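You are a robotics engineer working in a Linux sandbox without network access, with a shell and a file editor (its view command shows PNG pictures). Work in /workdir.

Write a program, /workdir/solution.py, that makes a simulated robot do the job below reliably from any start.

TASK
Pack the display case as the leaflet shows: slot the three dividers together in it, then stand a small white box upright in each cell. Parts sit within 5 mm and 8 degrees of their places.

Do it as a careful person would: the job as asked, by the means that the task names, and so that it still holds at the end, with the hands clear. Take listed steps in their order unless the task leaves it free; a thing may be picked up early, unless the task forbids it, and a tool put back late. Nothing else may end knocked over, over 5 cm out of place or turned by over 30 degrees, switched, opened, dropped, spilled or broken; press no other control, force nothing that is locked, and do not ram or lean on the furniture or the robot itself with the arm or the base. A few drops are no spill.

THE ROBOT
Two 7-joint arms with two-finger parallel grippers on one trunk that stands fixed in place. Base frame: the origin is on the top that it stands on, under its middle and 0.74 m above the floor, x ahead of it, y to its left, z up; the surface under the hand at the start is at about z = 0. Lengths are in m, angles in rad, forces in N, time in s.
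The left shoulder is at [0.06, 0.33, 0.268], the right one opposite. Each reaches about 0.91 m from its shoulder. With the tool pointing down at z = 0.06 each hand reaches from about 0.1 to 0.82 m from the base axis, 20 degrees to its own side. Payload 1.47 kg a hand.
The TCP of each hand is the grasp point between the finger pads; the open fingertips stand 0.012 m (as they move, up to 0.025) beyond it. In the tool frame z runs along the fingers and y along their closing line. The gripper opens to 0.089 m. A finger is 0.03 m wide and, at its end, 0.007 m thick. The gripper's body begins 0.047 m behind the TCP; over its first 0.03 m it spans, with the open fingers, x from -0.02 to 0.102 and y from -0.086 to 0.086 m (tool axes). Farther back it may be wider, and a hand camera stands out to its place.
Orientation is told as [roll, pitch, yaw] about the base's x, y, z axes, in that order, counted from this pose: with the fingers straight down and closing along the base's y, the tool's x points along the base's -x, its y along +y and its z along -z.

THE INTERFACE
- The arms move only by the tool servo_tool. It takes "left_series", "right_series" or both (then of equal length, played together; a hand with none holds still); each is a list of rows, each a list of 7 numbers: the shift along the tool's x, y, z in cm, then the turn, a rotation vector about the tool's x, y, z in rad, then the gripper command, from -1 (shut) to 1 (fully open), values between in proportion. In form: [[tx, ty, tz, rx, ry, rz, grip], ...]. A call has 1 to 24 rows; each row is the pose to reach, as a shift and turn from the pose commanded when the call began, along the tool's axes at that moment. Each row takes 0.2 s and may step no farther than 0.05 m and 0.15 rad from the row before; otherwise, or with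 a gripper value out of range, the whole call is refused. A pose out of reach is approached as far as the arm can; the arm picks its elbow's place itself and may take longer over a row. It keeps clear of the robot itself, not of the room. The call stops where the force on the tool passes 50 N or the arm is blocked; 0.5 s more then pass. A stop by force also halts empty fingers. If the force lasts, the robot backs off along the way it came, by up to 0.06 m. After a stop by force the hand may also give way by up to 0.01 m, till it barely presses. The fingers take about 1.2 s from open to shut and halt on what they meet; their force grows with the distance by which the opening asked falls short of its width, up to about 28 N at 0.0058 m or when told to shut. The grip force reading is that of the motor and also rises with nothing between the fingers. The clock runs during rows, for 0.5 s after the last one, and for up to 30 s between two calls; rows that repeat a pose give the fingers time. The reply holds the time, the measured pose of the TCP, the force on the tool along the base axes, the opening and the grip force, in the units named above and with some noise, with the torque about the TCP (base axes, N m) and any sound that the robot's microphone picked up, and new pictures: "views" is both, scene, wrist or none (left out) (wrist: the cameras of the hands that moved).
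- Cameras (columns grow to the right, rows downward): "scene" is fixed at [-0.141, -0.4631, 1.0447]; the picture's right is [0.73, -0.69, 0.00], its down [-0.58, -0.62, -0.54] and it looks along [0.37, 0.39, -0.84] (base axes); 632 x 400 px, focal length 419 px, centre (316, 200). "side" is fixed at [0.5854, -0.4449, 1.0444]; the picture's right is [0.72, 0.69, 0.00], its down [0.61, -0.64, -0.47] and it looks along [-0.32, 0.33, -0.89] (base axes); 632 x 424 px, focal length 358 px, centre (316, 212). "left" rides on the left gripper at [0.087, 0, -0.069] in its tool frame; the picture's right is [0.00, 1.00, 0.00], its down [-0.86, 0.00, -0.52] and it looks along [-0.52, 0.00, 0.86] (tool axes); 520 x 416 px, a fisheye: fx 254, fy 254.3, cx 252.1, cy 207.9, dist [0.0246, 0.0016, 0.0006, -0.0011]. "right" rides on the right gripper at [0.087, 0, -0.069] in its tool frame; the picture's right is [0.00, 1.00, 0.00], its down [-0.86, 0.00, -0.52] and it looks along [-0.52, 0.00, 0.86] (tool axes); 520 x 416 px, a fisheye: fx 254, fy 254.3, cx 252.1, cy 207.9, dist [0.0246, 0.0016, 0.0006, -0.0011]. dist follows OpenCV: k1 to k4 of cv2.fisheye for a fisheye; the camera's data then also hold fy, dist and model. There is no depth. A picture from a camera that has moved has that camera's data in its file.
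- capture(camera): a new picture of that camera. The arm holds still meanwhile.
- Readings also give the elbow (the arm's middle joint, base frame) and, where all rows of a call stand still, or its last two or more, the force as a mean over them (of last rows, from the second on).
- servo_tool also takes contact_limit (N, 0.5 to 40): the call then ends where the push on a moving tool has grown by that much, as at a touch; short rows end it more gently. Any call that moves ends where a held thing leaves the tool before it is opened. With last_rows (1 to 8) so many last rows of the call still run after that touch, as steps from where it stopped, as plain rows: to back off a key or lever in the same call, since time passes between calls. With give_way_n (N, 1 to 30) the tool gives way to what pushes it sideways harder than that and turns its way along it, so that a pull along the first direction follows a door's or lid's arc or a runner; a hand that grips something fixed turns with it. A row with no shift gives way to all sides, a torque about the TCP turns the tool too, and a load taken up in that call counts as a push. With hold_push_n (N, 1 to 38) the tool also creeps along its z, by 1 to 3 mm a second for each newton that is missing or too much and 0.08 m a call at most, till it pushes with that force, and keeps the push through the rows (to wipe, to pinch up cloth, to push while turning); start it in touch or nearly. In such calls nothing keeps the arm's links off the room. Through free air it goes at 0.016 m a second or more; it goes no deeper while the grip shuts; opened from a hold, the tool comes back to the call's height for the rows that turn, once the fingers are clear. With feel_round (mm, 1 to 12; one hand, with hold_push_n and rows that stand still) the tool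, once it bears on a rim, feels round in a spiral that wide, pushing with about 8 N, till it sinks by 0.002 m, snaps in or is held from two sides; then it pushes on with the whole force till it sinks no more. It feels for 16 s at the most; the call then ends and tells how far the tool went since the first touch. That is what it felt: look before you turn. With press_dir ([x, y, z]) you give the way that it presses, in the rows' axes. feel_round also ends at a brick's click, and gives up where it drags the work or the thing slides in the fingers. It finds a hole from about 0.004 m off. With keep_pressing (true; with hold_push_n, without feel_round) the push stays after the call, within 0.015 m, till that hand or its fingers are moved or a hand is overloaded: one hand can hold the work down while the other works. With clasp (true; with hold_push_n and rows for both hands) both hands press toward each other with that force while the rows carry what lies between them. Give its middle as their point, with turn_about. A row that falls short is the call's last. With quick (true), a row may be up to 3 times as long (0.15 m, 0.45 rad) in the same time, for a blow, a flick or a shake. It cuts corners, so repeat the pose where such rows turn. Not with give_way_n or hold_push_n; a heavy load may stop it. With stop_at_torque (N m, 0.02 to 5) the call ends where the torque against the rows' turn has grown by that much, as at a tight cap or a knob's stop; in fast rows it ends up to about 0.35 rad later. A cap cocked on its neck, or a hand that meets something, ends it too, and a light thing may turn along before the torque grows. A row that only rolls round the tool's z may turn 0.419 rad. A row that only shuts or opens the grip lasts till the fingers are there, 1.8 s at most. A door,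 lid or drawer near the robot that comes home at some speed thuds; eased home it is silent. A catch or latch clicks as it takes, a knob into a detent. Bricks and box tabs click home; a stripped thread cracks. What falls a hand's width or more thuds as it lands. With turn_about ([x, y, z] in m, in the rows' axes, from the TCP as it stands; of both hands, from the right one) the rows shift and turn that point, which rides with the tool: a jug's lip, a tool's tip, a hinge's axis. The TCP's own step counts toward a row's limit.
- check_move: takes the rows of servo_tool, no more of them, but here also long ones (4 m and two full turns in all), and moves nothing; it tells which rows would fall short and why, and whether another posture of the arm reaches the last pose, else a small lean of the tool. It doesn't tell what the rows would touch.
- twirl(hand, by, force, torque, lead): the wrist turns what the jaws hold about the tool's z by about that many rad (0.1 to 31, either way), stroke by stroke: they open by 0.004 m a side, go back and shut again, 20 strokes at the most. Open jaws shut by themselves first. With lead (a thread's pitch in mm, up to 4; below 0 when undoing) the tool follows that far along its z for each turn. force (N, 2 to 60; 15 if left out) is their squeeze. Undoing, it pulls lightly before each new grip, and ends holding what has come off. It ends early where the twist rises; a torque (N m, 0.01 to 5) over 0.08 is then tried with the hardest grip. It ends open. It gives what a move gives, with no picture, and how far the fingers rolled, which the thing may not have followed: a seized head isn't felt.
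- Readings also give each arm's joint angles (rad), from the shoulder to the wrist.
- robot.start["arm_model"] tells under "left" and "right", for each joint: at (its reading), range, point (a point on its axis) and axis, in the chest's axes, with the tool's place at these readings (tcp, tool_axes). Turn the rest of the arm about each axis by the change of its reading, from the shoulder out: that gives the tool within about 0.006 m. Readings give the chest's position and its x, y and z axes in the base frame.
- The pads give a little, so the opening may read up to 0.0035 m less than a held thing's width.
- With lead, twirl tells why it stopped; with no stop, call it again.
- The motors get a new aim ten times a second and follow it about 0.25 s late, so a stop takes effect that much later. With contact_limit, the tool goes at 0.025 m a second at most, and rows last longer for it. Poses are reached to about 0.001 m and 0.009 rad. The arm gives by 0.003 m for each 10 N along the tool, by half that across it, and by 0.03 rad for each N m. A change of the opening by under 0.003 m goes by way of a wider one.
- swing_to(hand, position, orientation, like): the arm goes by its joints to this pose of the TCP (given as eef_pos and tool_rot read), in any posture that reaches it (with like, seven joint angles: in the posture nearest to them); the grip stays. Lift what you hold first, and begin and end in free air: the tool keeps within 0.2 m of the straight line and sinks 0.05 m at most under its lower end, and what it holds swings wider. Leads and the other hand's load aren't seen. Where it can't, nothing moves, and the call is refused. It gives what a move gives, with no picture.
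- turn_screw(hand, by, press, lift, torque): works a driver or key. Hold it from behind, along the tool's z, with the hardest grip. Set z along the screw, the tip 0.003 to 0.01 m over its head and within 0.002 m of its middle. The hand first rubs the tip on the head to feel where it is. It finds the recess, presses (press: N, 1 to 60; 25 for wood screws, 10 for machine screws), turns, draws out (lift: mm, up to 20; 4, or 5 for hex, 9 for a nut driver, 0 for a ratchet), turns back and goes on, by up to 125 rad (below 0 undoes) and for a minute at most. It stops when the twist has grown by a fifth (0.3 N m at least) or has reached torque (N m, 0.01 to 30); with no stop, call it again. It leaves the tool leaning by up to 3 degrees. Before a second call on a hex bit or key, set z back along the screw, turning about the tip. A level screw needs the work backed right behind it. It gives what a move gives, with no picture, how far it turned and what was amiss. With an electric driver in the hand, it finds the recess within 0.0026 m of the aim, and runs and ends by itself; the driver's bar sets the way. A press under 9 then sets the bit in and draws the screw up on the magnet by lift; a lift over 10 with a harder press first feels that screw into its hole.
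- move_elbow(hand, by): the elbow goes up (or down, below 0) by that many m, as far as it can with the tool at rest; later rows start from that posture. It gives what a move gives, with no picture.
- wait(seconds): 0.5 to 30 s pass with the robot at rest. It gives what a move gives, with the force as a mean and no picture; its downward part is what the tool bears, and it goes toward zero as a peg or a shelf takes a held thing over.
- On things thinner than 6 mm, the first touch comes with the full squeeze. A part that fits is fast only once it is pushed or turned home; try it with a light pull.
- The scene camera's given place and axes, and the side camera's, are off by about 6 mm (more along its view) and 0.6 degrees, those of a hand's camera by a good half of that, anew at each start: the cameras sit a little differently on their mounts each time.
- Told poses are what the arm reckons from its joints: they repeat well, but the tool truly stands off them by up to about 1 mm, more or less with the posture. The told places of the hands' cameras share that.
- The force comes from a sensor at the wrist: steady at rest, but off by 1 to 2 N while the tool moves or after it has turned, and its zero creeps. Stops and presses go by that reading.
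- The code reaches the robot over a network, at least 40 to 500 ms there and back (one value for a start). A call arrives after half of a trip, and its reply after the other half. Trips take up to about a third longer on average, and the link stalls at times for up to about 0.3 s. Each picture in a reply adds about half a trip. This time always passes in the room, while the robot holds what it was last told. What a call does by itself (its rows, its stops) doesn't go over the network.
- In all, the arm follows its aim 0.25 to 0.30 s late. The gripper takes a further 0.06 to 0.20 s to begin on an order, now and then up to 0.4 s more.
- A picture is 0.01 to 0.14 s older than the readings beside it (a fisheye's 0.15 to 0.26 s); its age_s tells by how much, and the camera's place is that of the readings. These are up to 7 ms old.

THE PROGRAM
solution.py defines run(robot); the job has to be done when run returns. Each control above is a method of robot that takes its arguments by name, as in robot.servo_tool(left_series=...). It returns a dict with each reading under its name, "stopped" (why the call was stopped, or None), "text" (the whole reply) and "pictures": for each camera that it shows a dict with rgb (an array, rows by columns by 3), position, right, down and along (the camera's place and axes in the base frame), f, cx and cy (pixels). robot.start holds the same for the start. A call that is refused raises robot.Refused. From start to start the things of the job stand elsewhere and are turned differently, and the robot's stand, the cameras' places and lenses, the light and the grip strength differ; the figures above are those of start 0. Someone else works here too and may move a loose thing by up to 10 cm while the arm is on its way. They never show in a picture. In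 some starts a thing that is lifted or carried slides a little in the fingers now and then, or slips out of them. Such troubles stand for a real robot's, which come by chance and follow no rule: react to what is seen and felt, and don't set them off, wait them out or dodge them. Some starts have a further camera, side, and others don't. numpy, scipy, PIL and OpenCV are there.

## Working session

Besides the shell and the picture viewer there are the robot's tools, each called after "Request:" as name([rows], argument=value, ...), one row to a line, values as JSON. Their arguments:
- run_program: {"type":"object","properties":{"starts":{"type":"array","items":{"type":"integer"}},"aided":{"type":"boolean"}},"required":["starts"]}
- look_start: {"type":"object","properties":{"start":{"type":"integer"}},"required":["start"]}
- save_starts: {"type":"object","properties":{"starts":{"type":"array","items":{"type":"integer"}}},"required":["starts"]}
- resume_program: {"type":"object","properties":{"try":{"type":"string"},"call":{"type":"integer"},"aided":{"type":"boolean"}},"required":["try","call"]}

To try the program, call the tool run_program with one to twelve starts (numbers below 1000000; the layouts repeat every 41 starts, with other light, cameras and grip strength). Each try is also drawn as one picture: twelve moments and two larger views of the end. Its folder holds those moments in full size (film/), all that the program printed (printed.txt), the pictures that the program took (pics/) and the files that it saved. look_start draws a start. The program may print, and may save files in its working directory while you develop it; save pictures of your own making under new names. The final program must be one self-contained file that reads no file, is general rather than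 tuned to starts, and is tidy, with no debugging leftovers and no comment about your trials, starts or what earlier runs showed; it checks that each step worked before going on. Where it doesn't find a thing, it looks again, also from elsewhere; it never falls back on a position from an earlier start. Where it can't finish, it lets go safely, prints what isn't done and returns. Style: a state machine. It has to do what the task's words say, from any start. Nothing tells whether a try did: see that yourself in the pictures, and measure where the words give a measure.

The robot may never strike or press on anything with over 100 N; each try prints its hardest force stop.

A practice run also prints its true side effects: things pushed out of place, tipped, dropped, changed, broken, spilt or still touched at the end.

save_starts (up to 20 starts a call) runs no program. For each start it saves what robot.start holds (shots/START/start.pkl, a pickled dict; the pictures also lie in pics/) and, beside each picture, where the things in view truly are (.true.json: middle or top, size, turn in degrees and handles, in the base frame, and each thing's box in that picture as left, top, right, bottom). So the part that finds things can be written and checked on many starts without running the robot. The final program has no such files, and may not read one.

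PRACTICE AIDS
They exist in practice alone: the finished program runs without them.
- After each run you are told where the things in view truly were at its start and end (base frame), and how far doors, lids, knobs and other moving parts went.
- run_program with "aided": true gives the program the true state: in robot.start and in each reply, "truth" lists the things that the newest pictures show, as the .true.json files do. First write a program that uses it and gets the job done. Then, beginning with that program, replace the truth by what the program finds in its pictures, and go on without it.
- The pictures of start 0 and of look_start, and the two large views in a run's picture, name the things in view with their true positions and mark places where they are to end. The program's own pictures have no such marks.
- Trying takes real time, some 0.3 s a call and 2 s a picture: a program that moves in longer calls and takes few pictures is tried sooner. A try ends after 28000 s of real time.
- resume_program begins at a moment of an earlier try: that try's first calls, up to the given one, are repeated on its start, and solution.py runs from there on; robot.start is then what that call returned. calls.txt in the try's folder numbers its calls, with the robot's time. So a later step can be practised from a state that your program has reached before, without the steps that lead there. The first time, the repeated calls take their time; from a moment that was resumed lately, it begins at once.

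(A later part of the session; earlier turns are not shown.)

```bash
cd /workdir/dev; ls -la; wc -l p*.py; cat build.sh; cat p1_geometry.py
```

```text
total 380
drwxr-xr-x  2 agent agent  4096 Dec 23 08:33 .
drwxr-xr-x 10 agent agent  4096 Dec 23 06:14 ..
-rw-r--r--  1 agent agent  6837 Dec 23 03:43 aided.py
-rw-r--r--  1 agent agent  1229 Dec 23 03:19 base0.py
-rw-r--r--  1 agent agent  3296 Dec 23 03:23 base1.py
-rw-r--r--  1 agent agent   189 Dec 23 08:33 build.sh
-rw-r--r--  1 agent agent  1515 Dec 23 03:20 cam.py
-rw-r--r--  1 agent agent  8929 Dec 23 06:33 e1.py
-rw-r--r--  1 agent agent  3934 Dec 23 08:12 e2.py
-rw-r--r--  1 agent agent  4347 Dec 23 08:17 e3.py
-rw-r--r--  1 agent agent  7541 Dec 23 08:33 e4.py
-rw-r--r--  1 agent agent   321 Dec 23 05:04 ed.py
-rw-r--r--  1 agent agent  2918 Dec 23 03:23 exp1.py
-rw-r--r--  1 agent agent  2986 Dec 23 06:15 exp2.py
-rw-r--r--  1 agent agent  3789 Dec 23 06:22 exp3.py
-rw-r--r--  1 agent agent  1798 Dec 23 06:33 exp4.py
-rw-r--r--  1 agent agent   829 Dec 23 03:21 kin0.py
-rw-r--r--  1 agent agent  1424 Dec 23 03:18 layouts.py
-rw-r--r--  1 agent agent   330 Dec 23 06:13 logs.py
-rw-r--r--  1 agent agent  1731 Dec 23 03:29 meas.py
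-rw-r--r--  1 agent agent   870 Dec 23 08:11 mk_fall.py
-rw-r--r--  1 agent agent   557 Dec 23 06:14 mk_pick.py
-rw-r--r--  1 agent agent   439 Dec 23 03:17 mont.py
-rw-r--r--  1 agent agent  5621 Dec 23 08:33 p1_geometry.py
-rw-r--r--  1 agent agent 11036 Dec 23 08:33 p2_arm.py
-rw-r--r--  1 agent agent 10815 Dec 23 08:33 p3_plan.py
-rw-r--r--  1 agent agent 12652 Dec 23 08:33 p3b_rescue.py
-rw-r--r--  1 agent agent 24947 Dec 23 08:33 p4_vision.py
-rw-r--r--  1 agent agent 11352 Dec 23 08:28 p4b_fallen.py
-rw-r--r--  1 agent agent 21533 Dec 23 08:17 p5_job.py
-rw-r--r--  1 agent agent 20170 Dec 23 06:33 p5_job_v3.py
-rw-r--r--  1 agent agent  1066 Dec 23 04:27 probe.py
-rw-r--r--  1 agent agent  3814 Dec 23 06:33 spy.py
-rw-r--r--  1 agent agent   584 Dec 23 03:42 t2.py
-rw-r--r--  1 agent agent   346 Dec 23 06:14 t_c1.py
-rw-r--r--  1 agent agent  1024 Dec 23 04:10 t_cal.py
-rw-r--r--  1 agent agent  1251 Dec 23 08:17 t_f1.py
-rw-r--r--  1 agent agent   497 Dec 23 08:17 t_f2.py
-rw-r--r--  1 agent agent   728 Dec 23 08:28 t_f3.py
-rw-r--r--  1 agent agent  1292 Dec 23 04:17 t_find.py
-rw-r--r--  1 agent agent  1121 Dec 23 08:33 t_g1.py
-rw-r--r--  1 agent agent   986 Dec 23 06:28 t_h1.py
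-rw-r--r--  1 agent agent   972 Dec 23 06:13 t_i1.py
-rw-r--r--  1 agent agent  1248 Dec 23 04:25 t_meas.py
-rw-r--r--  1 agent agent   313 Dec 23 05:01 t_o1.py
-rw-r--r--  1 agent agent  1073 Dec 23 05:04 t_o10.py
-rw-r--r--  1 agent agent   725 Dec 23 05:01 t_o2.py
-rw-r--r--  1 agent agent   849 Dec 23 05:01 t_o3.py
-rw-r--r--  1 agent agent   699 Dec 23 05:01 t_o4.py
-rw-r--r--  1 agent agent   372 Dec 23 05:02 t_o5.py
-rw-r--r--  1 agent agent   206 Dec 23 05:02 t_o6.py
-rw-r--r--  1 agent agent   711 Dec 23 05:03 t_o7.py
-rw-r--r--  1 agent agent  2569 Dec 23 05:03 t_o8.py
-rw-r--r--  1 agent agent   194 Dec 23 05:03 t_o9.py
-rw-r--r--  1 agent agent   848 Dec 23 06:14 t_p1.py
-rw-r--r--  1 agent agent  2168 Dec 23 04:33 t_plan.py
-rw-r--r--  1 agent agent  1162 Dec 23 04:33 t_probe.py
-rw-r--r--  1 agent agent  1410 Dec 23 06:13 t_r1.py
-rw-r--r--  1 agent agent   327 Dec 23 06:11 t_s1.py
-rw-r--r--  1 agent agent   882 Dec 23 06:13 t_sl.py
-rw-r--r--  1 agent agent   375 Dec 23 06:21 t_x1.py
-rw-r--r--  1 agent agent   435 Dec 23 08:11 t_x2.py
-rw-r--r--  1 agent agent   339 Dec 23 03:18 truth.py
-rw-r--r--  1 agent agent  4432 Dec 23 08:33 vt.py
   182 p1_geometry.py
   241 p2_arm.py
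   214 p3_plan.py
   224 p3b_rescue.py
   494 p4_vision.py
   190 p4b_fallen.py
   470 p5_job.py
   445 p5_job_v3.py
    18 probe.py
  2478 total
cd /workdir/dev; cat p1_geometry.py p2_arm.py p3_plan.py p3b_rescue.py p4_vision.py p4b_fallen.py p5_job.py $@ > ../solution.py; python -m py_compile ../solution.py && wc -l ../solution.py
"""Packs the display case: short divider, two long dividers, then six boxes, far row first.

Poses are 4 x 4 matrices in the base frame. A part's own frame lies at its middle, with x along
its length, y across its thickness and z up.
"""
import copy
import functools
import itertools
from dataclasses import dataclass, replace

import cv2
import numpy as np
from scipy import ndimage
from scipy.optimize import least_squares, linear_sum_assignment
from scipy.spatial.transform import Rotation

# ------------------------------------------------------------------------------ sizes (m)

CARD = 0.003
SIZES = {
    "case": (0.247, 0.174, 0.080),
    "short divider": (0.179, CARD, 0.088),
    "long divider": (0.239, CARD, 0.088),
    "stand": (0.239, 0.127, 0.088),     # the three dividers as they wait side by side
    "box": (0.115, 0.050, 0.115),
    "leaflet": (0.420, 0.004, 0.297),
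}
PARTS = ("long divider", "short divider", "box")
TAB = 0.006             # by which the short divider's upper half is longer, at each end
ROW_PITCH = 0.057           # from one row of cells to the next
COLUMN_PITCH = 0.122
STAND_SLOTS = (("short divider", -0.062), ("long divider", 0.0), ("long divider", 0.062))
STAND_FLOOR = 0.008
LEAFLET_LEAN = 0.49         # rad from upright
BOARD_BEHIND_CASE = 0.455   # from the middle of the case to the bench's back board
BENCH_BESIDE_CASE = 0.6     # from there to either end of the bench
BENCH_FRONT = -0.06

FULL_OPENING = 0.089
FINGER_WIDTH = 0.030
FINGER_THICKNESS = 0.007
WRIST_LENGTH = 0.247        # from the TCP back to the level of the wrist's pitch joint
WRIST_OFFSET = 0.076        # from the tool's axis to that joint
CAMERA_PLACE = np.array([0.087, 0.0, -0.069])

# ------------------------------------------------------------------------------ geometry

UP = np.array([0.0, 0.0, 1.0])
FINGERS_DOWN = np.diag([1.0, -1.0, -1.0, 1.0])


def first_of(items):
    return items[0]


def wrap(angle, period=2 * np.pi):
    return (angle + period / 2) % period - period / 2


def unit(vector):
    return vector / np.maximum(np.linalg.norm(vector, axis=-1, keepdims=True), 1e-12)


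def frame(position=(0, 0, 0), rotvec=(0, 0, 0)):
    pose = np.eye(4)
    pose[:3, :3] = cv2.Rodrigues(np.asarray(rotvec, float))[0]
    pose[:3, 3] = position
    return pose


def upright(position, yaw):
    return frame(position, (0, 0, yaw))


def inverse(pose):
    result = np.eye(4)
    result[:3, :3] = pose[:3, :3].T
    result[:3, 3] = -pose[:3, :3].T @ pose[:3, 3]
    return result


def carry(pose, points):
    """Points given in the frame `pose`, told in that frame's parent."""
    return np.asarray(points, float) @ pose[:3, :3].T + pose[:3, 3]


def shifted(pose, shift):
    return frame(shift) @ pose


def at_height(pose, z):
    return shifted(pose, UP * (z - pose[2, 3]))


def yaw_of(pose):
    return np.arctan2(pose[1, 0], pose[0, 0])


def tilt_of(pose):
    return np.arccos(np.clip(pose[2, 2], -1, 1))


def heading_of(tool):
    """Where the camera's side of a tool would point if its fingers were swung straight down."""
    return np.arctan2(tool[1, 0] + tool[0, 1], tool[0, 0] - tool[1, 1])


def slant_of(tool):
    return np.pi - tilt_of(tool)


def turned_about(point, rotvec):
    return frame(point, rotvec) @ frame(-np.array(point))


def backed_off(tool, distance):
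    return tool @ frame((0, 0, -distance))


def rotvec_of(pose):
    return Rotation.from_matrix(pose[:3, :3]).as_rotvec()


def apart(a, b):
    """Distance and angle between two poses."""
    step = inverse(a) @ b
    return np.linalg.norm(step[:3, 3]), np.linalg.norm(rotvec_of(step))


def between(a, b, share):
    step = inverse(a) @ b
    return a @ frame(step[:3, 3] * share, rotvec_of(step) * share)


def tool_pose(position, heading, lean=0.0):
    """Fingers down, the camera's side toward `heading`; a positive lean raises the camera."""
    return upright(position, heading) @ frame(rotvec=(0, -lean, 0)) @ FINGERS_DOWN


def camera_pose(picture):
    return np.r_[np.transpose([picture[key] for key in ("right", "down", "along", "position")]), [(0, 0, 0, 1)]]


HALF_TURN = upright((0, 0, 0), np.pi)


@dataclass(eq=False)
class Thing:
    kind: str
    pose: np.ndarray
    packed: bool = False
    astray: bool = False    # it has fallen, and does not stand on the bench or in its stand
    size: tuple = None

    @property
    def half(self):
        return np.array(self.size or SIZES[self.kind]) / 2

    @property
    def middle(self):
        return self.pose[:3, 3]

    def distance(self, points):
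        outside = np.abs(carry(inverse(self.pose), points)) - self.half
        return np.linalg.norm(np.maximum(outside, 0), axis=-1) + np.minimum(outside.max(axis=-1), 0)

    def entry(self, eye, rays):
        """After how many of its lengths each ray from `eye` meets the thing, and the axis of that face."""
        start, rays = carry(inverse(self.pose), eye), rays @ self.pose[:3, :3] + 1e-9
        crossings = np.array([(side * (self.half + 0.0005) - start) / rays for side in (-1, 1)])
        nearer, leaves = crossings.min(axis=0), crossings.max(axis=0).min(axis=-1)
        enters = nearer.max(axis=-1)
        return np.where((enters < leaves) & (leaves > 0), enters, np.inf), nearer.argmax(axis=-1)

    def hides(self, points, eye):
        """Whether the thing stands between `eye` and each of the points."""
        return self.entry(eye, points - eye)[0] < 0.98

    def skin(self):
        """Points spread over the thing, in its own frame."""
        return np.array(list(itertools.product(np.linspace(-1, 1, 7), (-1, 1), (-1, 0, 1)))) * self.half
```

```bash
cd /workdir/dev; cat p2_arm.py
```

```text
# ------------------------------------------------------------------------------ the arms

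SWING_HEIGHT = 0.37
HAND_FLOOR = 0.19       # the lowest that any part of an empty hand travels


class Setback(Exception):
    """A step did not turn out as planned."""


def fingertip(opening):
    """How far the fingertips stand beyond the TCP; they swing on links 55 mm long."""
    return np.sqrt(0.055 ** 2 - (opening / 2 - 0.009) ** 2) - 0.030


def hand_balls(opening):
    """Balls (x, y, z, radius) in the tool frame that enclose the gripper, its camera and the wrist."""
    tip = fingertip(opening)
    balls = [(0.087, 0, -0.069, 0.022), (0.055, 0, -0.105, 0.02), (-0.05, 0, -0.11, 0.03),
             (0, 0, -0.09, 0.045), (0, 0, -0.135, 0.05), (0, 0, -0.19, 0.048), (0, 0, -0.25, 0.055)]
    for side in (-1, 1):
        pad = opening / 2 + 0.004
        balls += [(x, side * pad, tip - z, 0.004) for x in (-0.011, 0, 0.011) for z in (0.004, 0.018, 0.032)]
        balls += [(0, side * (pad + 0.011), tip - 0.052, 0.015), (0, side * (pad + 0.018), tip - 0.072, 0.02)]
    return np.array(balls)


def placed_balls(pose, balls):
    return np.c_[carry(pose, balls[:, :3]), balls[:, 3]]


class Arm:
    """One arm: its readings, its kinematics and its moves in base-frame poses."""

    def __init__(self, robot, name, readings):
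        self.robot, self.name, self.readings = robot, name, readings
        model = robot.start["arm_model"][name]
        chest = np.array(robot.start["chest position"])
        self.rest = np.array(model["at"])
        self.limits = np.array(model["range"])
        self.points = np.array(model["point"]) + chest
        self.axes = unit(np.array(model["axis"]))
        self.rest_tool = frame(model["tcp"] + chest)
        self.rest_tool[:3, :3] = np.transpose(model["tool_axes"])
        self.shoulder = self.points[0]
        self.side = np.sign(self.shoulder[1])
        self.other = self.hold = None
        self.aim = self.pose
        self.asked_opening = FULL_OPENING
        self.camera_mount = inverse(self.pose) @ camera_pose(robot.start["pictures"][name])
        self.camera_error = np.zeros(7)     # shift, turn and relative error of the focal length
        self.parking = self.outward(2.15, 0.45, 0.42)
        self.gate = self.outward(0.4, 0.33, 0.43)   # on the way there, clear of the other hand
        self.parked_balls = self.link_balls(self.elbow_up(self.parking))

    def reading(self, what):
        return np.array(self.readings[f"{self.name}_{what}"])

    @property
    def pose(self):
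        turn = Rotation.from_euler("xyz", self.reading("tool_rot")).as_rotvec()
        return frame(self.reading("eef_pos"), turn) @ HALF_TURN @ FINGERS_DOWN

    @property
    def joints(self):
        return self.reading("joint angles")

    @property
    def opening(self):
        return float(self.reading("width"))

    @property
    def parked(self):
        return apart(self.pose, self.parking)[0] < 0.02

    def grips(self, width, spare=0.002):
        return max(0.001, width - 0.0045) < self.opening < width + spare

    # kinematics

    def links(self, joints):
        """How each link is displaced from its place in the arm model."""
        pose, result = np.eye(4), []
        for point, axis, angle in zip(self.points, self.axes, joints - self.rest):
            turn = frame(rotvec=axis * angle)
            turn[:3, 3] = point - turn[:3, :3] @ point
            pose = pose @ turn
            result.append(pose)
        return np.array(result)

    def skeleton(self, joints):
        """The joints' points and axes, and the tool's pose."""
        links = self.links(joints)
        points = np.einsum("nij,nj->ni", links[:, :3, :3], self.points) + links[:, :3, 3]
        axes = np.einsum("nij,nj->ni", links[:, :3, :3], self.axes)
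        return points, axes, links[-1] @ self.rest_tool

    def solve(self, pose, joints):
        """Joint angles near `joints` that put the tool at `pose`, or None."""
        for _ in range(60):
            points, axes, tool = self.skeleton(joints)
            error = np.r_[pose[:3, 3] - tool[:3, 3], 0.3 * rotvec_of(pose @ inverse(tool))]
            if np.linalg.norm(error) < 1e-3:
                return joints
            jacobian = np.r_[np.cross(axes, tool[:3, 3] - points).T, 0.3 * axes.T]
            for _ in range(2):
                step = jacobian.T @ np.linalg.solve(jacobian @ jacobian.T + 1e-4 * np.eye(6), error)
                at_limit = np.where(step > 0, joints >= self.limits[:, 1], joints <= self.limits[:, 0])
                jacobian = jacobian * ~at_limit
            joints = np.clip(joints + step / max(1.0, np.abs(step).max() / 0.25), *self.limits.T)
        return None

    def azimuth(self, position):
        return np.arctan2(position[1] - self.shoulder[1], position[0] - self.shoulder[0])

    def outward(self, angle, radius, z, lean=0.0):
        """The pose at `radius` from the arm's column, by `angle` to its own side, with the camera outside."""
        heading = self.side * angle
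        return tool_pose((*(self.shoulder[:2] + radius * np.array([np.cos(heading), np.sin(heading)])), z), heading, lean)

    def span_and_roll(self, pose):
        """With the elbow up: the distance from shoulder to wrist, and the camera's turn from outward."""
        reach = pose[:3, 3] - WRIST_LENGTH * pose[:3, 2] - self.shoulder
        x, y, z = reach @ pose[:3, :3]
        return np.hypot(np.hypot(x, y) - WRIST_OFFSET, z), np.arctan2(y, x)

    def strain(self, pose):
        """0 for an easy pose, growing toward the limits of the arm, infinite beyond them."""
        span, roll = self.span_and_roll(pose)
        shares = np.array([(span - 0.57) / 0.068, (0.19 - span) / 0.062, (abs(roll) - 2.0) / 0.8])
        return np.inf if shares.max() > 1 else np.sum(np.maximum(shares, 0) ** 2)

    def elbow_up(self, pose):
        """The joint angles for `pose` with the elbow high."""
        _, roll = self.span_and_roll(pose)
        azimuth = self.azimuth(pose[:3, 3] - WRIST_LENGTH * pose[:3, 2])
        return self.solve(pose, np.array([-self.side * azimuth, -0.2, 0, 2.1, 0, 1.24, self.side * roll]))

    def link_balls(self, joints):
        """Balls that enclose the column, the upper arm and the forearm; the first three never move."""
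        points, axes, _ = self.skeleton(joints)
        axes = -self.side * axes
        shoulder, upper, elbow, wrist = points[1], points[2], points[3], points[5]
        along = unit(upper - shoulder)
        back = axes[4] * np.sign(axes[4] @ (elbow - wrist))
        balls = [(*shoulder[:2], z, 0.05) for z in (0.05, 0.11, 0.17)]
        balls += [(*(shoulder + along * s), 0.055) for s in (0, 0.13, 0.2)]
        balls += [(*(shoulder + along * s + axes[1] * 0.075), 0.055) for s in (0, 0.06, 0.12)]
        balls += [(*elbow, 0.06), (*(elbow - axes[3] * 0.07), 0.055)]
        balls += [(*(wrist + back * 0.27 - axes[3] * 0.04), 0.055)]
        balls += [(*(wrist + back * s), 0.05) for s in (0, 0.13, 0.2)]
        balls += [(*(wrist + back * s - axes[5] * 0.05), 0.045) for s in (0, 0.07)]
        return np.array(balls)

    def balls(self):
        return np.r_[self.link_balls(self.joints), placed_balls(self.pose, hand_balls(self.opening))]

    # moves

    def rows(self, poses):
        grip = 2 * self.asked_opening / FULL_OPENING - 1
        rows, turn = [], np.zeros(3)
        for pose in poses:
            step = inverse(self.aim) @ pose
            short = rotvec_of(step)
            turn = min(short, short - 2 * np.pi * unit(short), key=lambda option: np.linalg.norm(option - turn))
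            rows.append(np.r_[100 * step[:3, 3], turn, grip].tolist())
        return {f"{self.name}_series": rows}

    def note(self, reply, aim):
        """Takes in a reply; tells whether the tool got to `aim`."""
        self.readings.update(reply)
        distance, angle = apart(aim, self.pose)
        arrived = not reply["stopped"] and distance < 0.005 and angle < 0.04
        self.aim = between(self.pose, aim, 0.7) if arrived else self.pose
        return arrived

    def move(self, *poses, step=0.04, rest=0, **options):
        """Goes through `poses` in straight lines; tells whether the tool got to the last one."""
        path, previous = [], self.aim
        for pose in poses:
            distance, angle = apart(previous, pose)
            count = max(1, int(np.ceil(max(distance / step, angle / min(0.13, 5 * step)))))
            path += [between(previous, pose, (k + 1) / count) for k in range(count)]
            previous = pose
        path += [previous] * rest
        for first in range(0, len(path), 24):
            part = path[first:first + 24]
            if not self.note(self.robot.servo_tool(**self.rows(part), **options), part[-1]):
                return False
        return True

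    def settle(self, pose):
        """Trims away what the tool still lacks of `pose`."""
        for _ in range(3):
            distance, angle = apart(self.pose, pose)
            if distance < 0.0005 and angle < 0.004:
                return
            self.aim = self.pose
            self.move(pose, step=0.01, rest=1)

    def can_follow(self, poses):
        if len(poses) > 24:
            poses = poses[:2] + [poses[round(k)] for k in np.linspace(2, len(poses) - 2, 21)] + poses[-1:]
        return "fall short" not in self.robot.check_move(**self.rows(poses))["text"]

    def may_swing(self, pose):
        """Whether the pose is high and near enough for a swing, whose way is not known exactly."""
        near = np.linalg.norm(pose[:2, 3] - self.shoulder[:2]) < 0.46
        aside = self.side * pose[1, 3] > 0.42
        return pose[2, 3] > SWING_HEIGHT and near and slant_of(pose) < 0.8 and (aside or self.other.parked)

    def swing(self, pose):
        """Goes to `pose` by the joints, ending with the elbow up."""
        angles = Rotation.from_matrix((pose @ FINGERS_DOWN @ HALF_TURN)[:3, :3]).as_euler("xyz")
        joints = self.elbow_up(pose)
        if joints is None:
            return False
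        try:
            reply = self.robot.swing_to(hand=self.name, position=pose[:3, 3].tolist(),
                                        orientation=angles.tolist(), like=joints.tolist())
        except self.robot.Refused:
            return False
        return self.note(reply, pose)

    def set_opening(self, opening):
        self.asked_opening = float(np.clip(opening, 0, FULL_OPENING))
        self.move(self.aim)

    def rise(self):
        """Goes straight up till the hand is clear of what stands on the bench."""
        balls = placed_balls(self.aim, hand_balls(self.opening))
        rise = HAND_FLOOR - (balls[:, 2] - balls[:, 3]).min()
        if rise > 0.005:
            self.move(shifted(self.aim, rise * UP), step=0.02)

    def look(self):
        """A picture from the hand's camera, once the arm has come to rest."""
        self.readings.update(self.robot.wait(seconds=0.8))
        return View(self.robot.capture(camera=self.name)["pictures"][self.name], self)
```

```bash
cd /workdir/dev; cat p3_plan.py p3b_rescue.py
```

```text
# ------------------------------------------------------------------------------ planning

MAST = np.array([(0.03, 0, 0.085, 0.04), (0, 0, 0.03, 0.045), (-0.07, 0, 0.085, 0.04)]
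                + [(*point, 0.024) for point in np.linspace((0, 0, 0.1), (-0.19, 0, 0.75), 20)])
CARRY_FLOOR = 0.145     # the lowest that a load's underside travels
# A long divider is held off its middle, where the fingers would land on the short one.
PICKING_OFFSETS = {"box": (0, -0.02, 0.02), "short divider": (0, 0.02), "long divider": (0.03, 0.05)}
TAKING_OFFSETS = {"box": (0, -0.02, 0.02), "short divider": (0, -0.03, 0.03, -0.055, 0.055),
                  "long divider": (0.03, -0.03, 0.055, -0.055)}


@dataclass
class Transfer:
    """One way to take a part and put it somewhere."""
    arm: Arm
    part: Thing
    grasp: np.ndarray   # the tool's pose in the part's frame
    goal: np.ndarray    # the part's pose when put down
    cost: float
    packs: bool = True  # False if the part is only stood elsewhere

    @property
    def key(self):
        return self.arm, self.part, *self.grasp.round(3).flat, *self.goal[:2, 0].round()


class Bench:
    """What is known to stand on the bench, and the ways round it."""

    def __init__(self, arms):
        self.arms = arms
        self.things = []
        self.stand = None

    def all(self, kind, packed=None):
        return [t for t in self.things if kind in t.kind and packed in (None, t.packed)]

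    @property
    def case(self):
        return next(iter(self.all("case")), None)

    @property
    def packing(self):
        """The case and what is in it."""
        return [thing for thing in self.things if thing.packed or thing is self.case]

    def solids(self, skip=()):
        """The things in detail, with what holds the case and the dividers, and the arms."""
        def block(kind, owner, middle, size):
            return Thing(kind, at_height(owner, 0) @ frame(middle), size=size)

        case, (length, width, height) = self.case.pose, SIZES["case"]
        solids = [thing for thing in self.things if thing not in (*skip, self.case)]
        solids.append(block("lining", case, (0, 0, CARD / 2), (length - CARD, width - CARD, CARD)))
        for s in (-1, 1):
            for kind, inset in (("wall", CARD / 2), ("lining", 3 * CARD / 2)):
                solids += [block(kind, case, (s * (length - inset) / 2, 0, height / 2), (CARD / 2, width - inset, height)),
                           block(kind, case, (0, s * (width - inset) / 2, height / 2), (length - inset, CARD / 2, height))]
            solids += [block("bracket", case, (s * (length / 2 + 0.004), 0, 0.015), (0.006, width + 0.012, 0.03)),
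                       block("bracket", case, (s * (length / 2 + 0.016), 0, 0.002), (0.03, width + 0.012, 0.004))]
        if self.stand:
            solids.append(block("plate", self.stand.pose, (0, 0, STAND_FLOOR / 2), (0.18, 0.18, STAND_FLOOR)))
            solids += [block("jaws", self.stand.pose, (x, y, 0.015), (0.024, 0.024, 0.03))
                       for x in (-0.055, 0.055) for _, y in STAND_SLOTS]
        return solids + [block("flange", frame(arm.shoulder), (0, 0, 0.006), (0.11, 0.11, 0.012)) for arm in self.arms]

    def room(self, balls, skip=()):
        """The least gap between the balls and the things, the mast and the back board."""
        points, radii = balls[:, :3], balls[:, 3]
        gaps = [thing.distance(points) for thing in self.things if thing not in skip]
        if self.case:
            gaps.append(self.case.middle[0] + BOARD_BEHIND_CASE - points[:, 0])
        return min([ball_gap(balls, MAST)] + [(gap - radii).min() for gap in gaps])

    def leeway(self, arm, pose, joints, opening, other, load=None, skip=()):
        """The least gap round the arm, its hand and its load (balls in the tool frame); `other` is the other arm."""
        links = arm.link_balls(joints)
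        hand = placed_balls(pose, hand_balls(opening))
        moving = np.r_[links[3:], hand]
        gap = min(self.room(moving, skip), ball_gap(moving, other) - 0.018, ball_gap(hand, links[:6]) - 0.014)
        if load is not None:
            load = placed_balls(pose, load)
            gap = min(gap, self.room(load, skip), ball_gap(load, np.r_[links, other]))
        return gap

    def ways(self, arm, start, end):
        """Paths from `start` to `end`, shortest first; each turns the hand the way its wrist allows."""
        a, b = start[:3, 3], end[:3, 3]
        headings = []
        for pose in (start, end):
            nominal = arm.azimuth(pose[:3, 3]) + arm.span_and_roll(pose)[1]
            headings.append(nominal + wrap(heading_of(pose) - nominal))
        tilts = [inverse(upright(pose[:3, 3], heading_of(pose))) @ pose for pose in (start, end)]
        z = (a[2] + b[2]) / 2
        vias = [[]] + [[(x, (a[1] + b[1]) / 2, z)] for x in (0.2, 0.27, 0.34, 0.41)]
        vias += [[(x, a[1], a[2]), (x, b[1], b[2])] for x in (0.27, 0.34, 0.41)]
        vias += [[(b[0], a[1], z)], [(a[0], b[1], z)]]
        for radius in (0.27, 0.34, 0.44):
            angles = np.linspace(arm.azimuth(a), arm.azimuth(b), 4)
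            vias.append([(*(arm.shoulder[:2] + radius * np.array([np.cos(t), np.sin(t)])), z) for t in angles])
        for top in (max(a[2], b[2]), 0.36):
            vias.append([(*a[:2], max(a[2], top)), (*b[:2], max(b[2], top))])
        lines = [np.array([a, *via, b]) for via in vias]
        lengths = [np.r_[0, np.cumsum(np.linalg.norm(np.diff(line, axis=0), axis=1) + 1e-6)] for line in lines]
        for line, length in sorted(zip(lines, lengths), key=lambda pair: pair[1][-1]):
            for window in ((0, 1), (0.3, 0.7), (0.5, 1), (0, 0.5)):
                turning = abs(headings[1] - headings[0]) / (window[1] - window[0])
                path = []
                for share in np.linspace(0, 1, 2 + int(max(length[-1] / 0.04, turning / 0.13)))[1:]:
                    position = [np.interp(share * length[-1], length, axis) for axis in line.T]
                    turned = np.interp(share, window, (0, 1))
                    path.append(upright(position, np.interp(turned, (0, 1), headings)) @ between(*tilts, turned))
                yield path

    def routes(self, arm, start, joints, end, opening, load=None, skip=()):
        """The clear paths from `start` to `end`."""
        last, other = arm.elbow_up(end), arm.other.balls()
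        if last is None:
            return
        at_start, at_end = (self.leeway(arm, pose, q, opening, other, load, skip)
                            for pose, q in ((start, joints), (end, last)))
        needed = min(0.015, at_start - 0.003, at_end - 0.003)
        for path in self.ways(arm, start, end) if at_end > 0 else ():
            q = joints
            for pose in path:
                q = arm.solve(pose, q)
                if q is None or abs(q[6]) > 3.0 or self.leeway(arm, pose, q, opening, other, load, skip) < needed:
                    break
            else:
                yield path

    def column_cost(self, arm, part, grasp, pose, opening, skip):
        """What it costs to hold `part` at `pose` and straight above it, up to carrying height."""
        low = pose @ grasp
        high = lifted(part, pose) @ grasp
        cost = arm.strain(low) + arm.strain(high)
        if not np.isfinite(cost):
            return np.inf
        gap = np.inf
        for share in (0, 0.5, 1):
            tool = between(low, high, share)
            joints = arm.elbow_up(tool)
            if joints is None:
                return np.inf
            gap = min(gap, self.leeway(arm, tool, joints, opening, arm.other.parked_balls, skip=skip))
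        return cost + 3 * max(0, 1 - gap / 0.015) ** 2 if gap > 0 else np.inf

    def pickups(self, part):
        """The (arm, grasp, cost) by which `part` can be lifted from where it stands, cheapest first."""
        options = [(arm, grasp, cost + self.column_cost(arm, part, grasp, part.pose, approach_opening(part), [part]))
                   for arm in self.arms for grasp, cost in grasps(part, PICKING_OFFSETS)]
        return sorted((option for option in options if np.isfinite(option[2])), key=lambda option: option[2])

    def cheapest_transfer(self, part, goal, pickups, barred):
        """The cheapest way to bring `part` to `goal`, either end first, or None."""
        best, least = None, np.inf
        for (arm, grasp, cost), pose in itertools.product(pickups, (goal, goal @ HALF_TURN)):
            option = Transfer(arm, part, grasp, pose, cost)
            if cost < least and option.key not in barred:
                option.cost += self.column_cost(arm, part, grasp, pose, 2 * part.half[1], [part, *self.packing])
                if option.cost < least:
                    best, least = option, option.cost
        return best


def ball_gap(first, second):
    distances = np.linalg.norm(first[:, None, :3] - second[None, :, :3], axis=2)
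    return (distances - first[:, None, 3] - second[None, :, 3]).min()


def lifted(part, pose):
    return at_height(pose, CARRY_FLOOR + np.abs(pose[2, :3]) @ part.half)


def load_balls(part, grasp):
    points = carry(inverse(grasp), part.skin())
    return np.c_[points, np.zeros(len(points))]


def approach_opening(part):
    return 2 * part.half[1] + 0.020


def width_in(part, grasp):
    return 2 * part.half[np.abs(grasp[:3, 1]).argmax()]


def pinch(part, end, offset, lean, edge=0):
    """The tool's pose in the part's frame for a pinch on its top, or on the edge so many quarter turns on."""
    depth = 0.022 if part.kind == "box" else 0.030
    beyond = fingertip(2 * part.half[1]) * np.cos(lean) + FINGER_WIDTH / 2 * abs(np.sin(lean))
    position = (offset - 0.012 * np.sin(lean), 0, part.half[0 if edge % 2 else 2] - depth + beyond)
    return frame(rotvec=(0, edge * np.pi / 2, 0)) @ upright((0, 0, 0), end) @ tool_pose(position, 0, lean)


def grasps(part, offsets):
    """Pinches on the top of `part`, with their costs; the first of the offsets is the best."""
    for end, offset, lean in itertools.product((0, np.pi), offsets[part.kind], (0, 0.2, -0.2, 0.4, -0.4)):
        yield pinch(part, end, offset, lean), 2.5 * abs(lean) + 1.2 * (offset != offsets[part.kind][0])


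def suits_packing(part, grasp):
    """Whether the part can be lowered into the case in this grasp."""
    x, _, z = carry(grasp, (0, 0, fingertip(2 * part.half[1])))
    least = 0.02 if part.kind == "long divider" else 0
    return slant_of(grasp) < 0.5 and least <= abs(x) < part.half[0] - 0.025 and 0.007 < part.half[2] - z < 0.042


def view_pose(target, heading, lean, distance):
    """The tool pose from which the hand's camera sees `target` clear of the fingers."""
    pose = tool_pose(target, heading, lean)
    return pose @ frame(-CAMERA_PLACE - distance * np.array([-np.sin(0.28), 0, np.cos(0.28)]))


# ------------------------------------------------------------------------------ planning for fallen parts

SPAN_ROLL = 0.1         # of the hand, so that one finger comes down beside a flat divider before the other
TIPPING_LEAN = 0.35     # of the two hands that tip a box up, away from it
TIPPING_LEVEL = 0.039   # where their fingertips touch the lying box
TIPPED_FREE = 0.8       # from this angle on, the bench holds the box's foot without the second hand
TIPPED_UP = 1.36        # from this one, it settles by its own weight
STANDOFF = 0.08


@dataclass
class Seizure:
    """One way to take a part as it lies."""
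    grasp: np.ndarray   # the tool's pose in the part's frame once the fingers have shut
    reach: np.ndarray   # its pose there as the fingers arrive
    opening: float
    cost: float
    first: int = 0      # where the fingers span a divider's height: the side of the one that leads
    arm: Arm = None

    @property
    def key(self):
        return tuple(self.reach.round(3).flat)


def seizures(part):
    """Pinches on all four edges, also somewhat askew, and for a divider spans across either face."""
    x, y, z = part.half
    for edge, end, lean in itertools.product(range(4), (0, np.pi), (0, 0.35, -0.35, 0.7, -0.7)):
        offsets = np.arange(0.01, (z if edge % 2 else x) - 0.008, 0.02)
        for offset in (*offsets, *-offsets):
            grasp = pinch(part, end, offset, lean, edge)
            cost = 0.7 * abs(lean) + 0.5 * abs(offset) / x + 1.2 * (not suits_packing(part, grasp))
            for skew in (0, 0.25, -0.25, 0.5, -0.5):
                opening = min(2 * y / np.cos(skew) + 0.03 * abs(skew) + 0.016, FULL_OPENING)
                yield Seizure(grasp, grasp @ turned_about((0, 0, 0.012), (skew, 0, 0)), opening, cost + 2.5 * abs(skew))
    offsets = np.arange(-0.1, 0.11, 0.02) if part.kind != "box" else np.zeros(0)
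    for face, end, lean, first in itertools.product((-1, 1), (0, np.pi), (0, 0.35, -0.35), (-1, 1)):
        for offset in offsets[np.abs(offsets) < x - 0.018]:
            tips = frame((offset, 0, 0), (face * np.pi / 2, 0, 0)) @ tool_pose((0, 0, 0), end, lean)
            rolled = tips @ frame((0, first * 0.005, 0)) @ turned_about((0, first * z, 0), (first * SPAN_ROLL, 0, 0))
            tip = fingertip(FULL_OPENING)
            yield Seizure(backed_off(tips, tip - 0.003), backed_off(rolled, tip + 0.004), FULL_OPENING,
                          1.8 + 20 * abs(offset) + 2 * abs(lean), first)


def way_in(reach):
    """The poses by which the hand comes down to `reach`, the last stretch along its fingers."""
    before = backed_off(reach, 0.04)
    return [at_height(before, max(before[2, 3] + 0.03, HAND_FLOOR + 0.04)), before, reach]


def swept_hand(poses, opening):
    balls = hand_balls(opening)
    return np.concatenate([placed_balls(shifted(a, share * (b - a)[:3, 3]), balls)
                           for a, b in zip(poses, poses[1:]) for share in (0, 0.15, 0.35, 0.6, 0.8)])


@dataclass
class Tipping:
    """Two hands tip a lying box up: one backs its foot while the other lifts the opposite face."""
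    hinge: np.ndarray   # on the edge that stays on the bench, with x toward the face that rises
    backer: Arm
    turns: tuple        # of the backing and the lifting hand, from the hinge's x

    def tool(self, lifts, angle):
        """The pose of the backing or the lifting hand when the box has risen by `angle`."""
        length, thickness, _ = SIZES["box"]
        outward = 1 if lifts else -1
        overhang = (thickness - TIPPING_LEVEL) * np.tan(max(0, angle - TIPPING_LEAN))
        touch = carry(frame(rotvec=(0, -angle, 0)), (length if lifts else -overhang, 0, TIPPING_LEVEL))
        hand = tool_pose((outward * FINGER_THICKNESS, 0, fingertip(0)), self.turns[lifts])
        return self.hinge @ frame(touch, (0, outward * TIPPING_LEAN, 0)) @ hand

    def start(self, lifts):
        return shifted(self.tool(lifts, 0), (0.008 if lifts else -0.005) * self.hinge[:3, 0])

    @property
    def backers_exit(self):
        return shifted(self.tool(False, TIPPED_FREE), -0.045 * self.hinge[:3, 0] + 0.02 * UP)


class Rescue:
    """Works out how to get a fallen part back into a grasp that suits packing."""

    def __init__(self, bench, part):
        self.bench, self.part = bench, part
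        solids = bench.solids([part])
        self.to_solids = np.array([inverse(solid.pose)[:3] for solid in solids])
        self.halves = np.array([solid.half for solid in solids])

    def gap(self, balls):
        """The least gap between the balls and the bench with all that is on it."""
        local = self.to_solids[..., :3] @ balls[:, :3].T + self.to_solids[..., 3:]
        outside = np.maximum(np.abs(local) - self.halves[..., None], 0)
        distances = np.minimum(np.sqrt((outside ** 2).sum(axis=1).min(axis=0)), balls[:, 2])
        return min((distances - balls[:, 3]).min(), self.bench.room(balls, self.bench.things))

    def tightness(self, poses, opening):
        gap = self.gap(swept_hand(poses, opening))
        return max(0, 1 - gap / 0.008) if gap > 0.0015 else np.inf

    def strain(self, poses):
        """What it costs the arms to take up their poses ({arm: pose}); infinite where a link would touch."""
        cost = sum(arm.strain(pose) for arm, pose in poses.items())
        links = {arm: arm.parked_balls for arm in self.bench.arms}
        for arm, pose in poses.items():
            joints = arm.elbow_up(pose) if np.isfinite(cost) else None
            if joints is None or abs(joints[6]) > 2.9:
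                return np.inf
            links[arm] = arm.link_balls(joints)
        for arm, pose in poses.items():
            hand = placed_balls(pose, hand_balls(0.05))
            gap = min(self.gap(links[arm][3:]) - 0.01, ball_gap(hand, links[arm][:6]) - 0.014,
                      ball_gap(np.r_[links[arm], hand], links[arm.other]) - 0.018)
            cost += max(0, 1 - gap / 0.04) if gap > 0 else np.inf
        return cost

    def easiest_arm(self, poses):
        """(cost, arm) for the arm that goes through the poses most easily."""
        return min(((max(self.strain({arm: pose}) for pose in poses), arm) for arm in self.bench.arms), key=first_of)

    def seizure(self, pose, barred):
        """The best way to take the part if it lies at `pose`, or None."""
        options = [(option.cost + slant_of(pose @ option.reach) * (2.5 if option.first else 1), option)
                   for option in self.seizures if (pose @ option.reach)[2, 2] < 0.1 and option.key not in barred]
        best, least = None, np.inf
        for cost, option in sorted(options, key=first_of):
            if cost > least - 0.2:
                break
            reach = pose @ option.reach
            shut = (pose @ option.grasp @ frame((0, -0.007 * option.first, -0.007))) if option.first else reach
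            path = [*way_in(reach), shut, shifted(shut, 0.1 * UP)]
            cost += self.tightness(path, option.opening)
            if cost < least and (suits_packing(self.part, option.grasp) or self.takeovers(option.grasp)):
                strain, arm = self.easiest_arm([path[0], reach])
                if cost + strain < least:
                    best, least = replace(option, arm=arm), cost + strain
        return best

    def seizures(self):
        return list(seizures(self.part))

    def takeovers(self, given):
        """The grasps, with their costs, in which the other hand can take the part out of the grasp `given`."""
        giver = placed_balls(given, hand_balls(min(width_in(self.part, given) + 0.016, FULL_OPENING)))
        taker = hand_balls(approach_opening(self.part))
        gaps = [(grasp, cost, ball_gap(giver, placed_balls(grasp, taker))) for grasp, cost in grasps(self.part, TAKING_OFFSETS)]
        return [(grasp, cost + 4 * max(0, 1 - gap / 0.03)) for grasp, cost, gap in gaps if gap > 0.012]

    def meeting(self, giver, given, taken):
        """The pose in mid-air at which both arms best reach their grasps on the part, or None."""
        wrists = [backed_off(grasp, WRIST_LENGTH)[:3, 3] for grasp in (given, taken)]
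        left = giver.side * unit(wrists[0] - wrists[1])
        ahead = unit(np.cross(left, wrists[0] + wrists[1] + 1e-4))
        level = np.eye(4)
        level[:3, :3] = ahead, left, np.cross(ahead, left)
        options = []
        for x, pitch, yaw in itertools.product((0.33, 0.27), np.arange(-3, 3.1, 0.4), (0, -0.35, 0.35)):
            pose = upright((x, 0, 0.37), yaw) @ frame(rotvec=(0, pitch, 0)) @ level
            tools = {giver: pose @ given, giver.other: pose @ taken}
            options.append((sum(slant_of(tool) - 0.5 * tool[0, 2] for tool in tools.values()) + abs(yaw), pose, tools))
        best, least = None, np.inf
        for cost, pose, tools in sorted(options, key=first_of):
            if cost < least:
                waiting = {arm: backed_off(tool, STANDOFF) for arm, tool in tools.items()}
                cost += self.strain(tools) + self.strain(waiting) + self.tightness([*tools.values()] * 2, 0.05)
                if cost < least:
                    best, least = pose, cost
        return best

    def tipping(self, pose, barred):
        """The best way to tip the box up if it lies flat on the bench at `pose`, or None."""
        if self.part.kind != "box" or pose[2, 3] > self.part.half[1] + 0.005:
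            return None
        options = []
        for quarter, backer, *turns in itertools.product(range(4), self.bench.arms, *[(-np.pi / 2, np.pi / 2)] * 2):
            yaw = np.arctan2(pose[1, 2], pose[0, 2]) + quarter * np.pi / 2
            way = Tipping(upright((*pose[:2, 3], 0), yaw) @ frame((-self.part.half[0], 0, 0)), backer, tuple(turns))
            backing = [*way_in(way.start(False)), way.tool(False, TIPPED_FREE), way.backers_exit]
            lifting = [*way_in(way.start(True)), way.tool(True, TIPPED_FREE), way.tool(True, TIPPED_UP)]
            cost = 1.5 * (quarter > 0) + sum(self.tightness(path + path[-1:], 0) for path in (backing, lifting))
            for pair in zip(backing, lifting):
                if np.isfinite(cost):
                    cost += self.strain(dict(zip((backer, backer.other), pair))) / len(backing)
            if np.isfinite(cost) and (backer, way.turns) not in barred:
                options.append((cost, way))
        return min(options, key=first_of, default=(0, None))[1]

    def drag(self, barred):
        """(arm, first and last tool pose) to drag the part to where it can be taken, or toward open ground."""
        part, options = self.part, []
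        skin = np.c_[carry(part.pose, part.skin()) + 0.008 * UP, np.zeros(len(part.skin()))]
        snug = min(0.004, self.gap(skin) - 0.0005)
        for angle in np.arange(0, 2 * np.pi, np.pi / 6):
            for count in range(1, 49):
                shift = 0.005 * count * np.array([np.cos(angle), np.sin(angle), 0])
                if self.gap(skin + (*shift, 0)) < (snug if count < 4 else 0.004) or (part.middle + shift)[0] < 0.05:
                    break
                if count in (6, 12, 20, 32, 48):
                    options.append((count + 20 * np.linalg.norm(part.middle[:2] + shift[:2] - (0.3, 0)), shift))
        strokes = []
        for _, shift in sorted(options, key=first_of):
            stroke, pose = self.stroke(shift), shifted(part.pose, 0.85 * shift)
            if stroke and (self.tipping(pose, barred) or self.seizure(pose, barred)):
                return stroke
            strokes += [stroke] if stroke else []
        return min(strokes, key=lambda stroke: np.linalg.norm(stroke[2][:2, 3] - (0.3, 0)), default=None)

    def stroke(self, shift):
        """(arm, first and last tool pose) to move the part by `shift` with the shut fingers on its upper face."""
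        part, options = self.part, []
        face = np.abs(part.pose[2, :3] / part.half).argmax()
        middle = part.middle + part.pose[:3, face] * np.sign(part.pose[2, face]) * part.half[face]
        for share, heading in itertools.product((0, -0.5, 0.5), np.arange(0, 2 * np.pi, np.pi / 3)):
            start = tool_pose(middle + share * part.half[0] * part.pose[:3, 0] + fingertip(0) * UP, heading)
            path = [*way_in(start)[:2], shifted(start, 0.003 * UP), shifted(start, shift + 0.003 * UP)]
            if not (share and options) and np.isfinite(self.tightness([*path, way_in(path[-1])[0]], 0)):
                cost, arm = self.easiest_arm([path[0], path[-1]])
                options += [(cost, (arm, start, shifted(start, shift)))] if np.isfinite(cost) else []
        return min(options, key=first_of, default=(0, None))[1]
```

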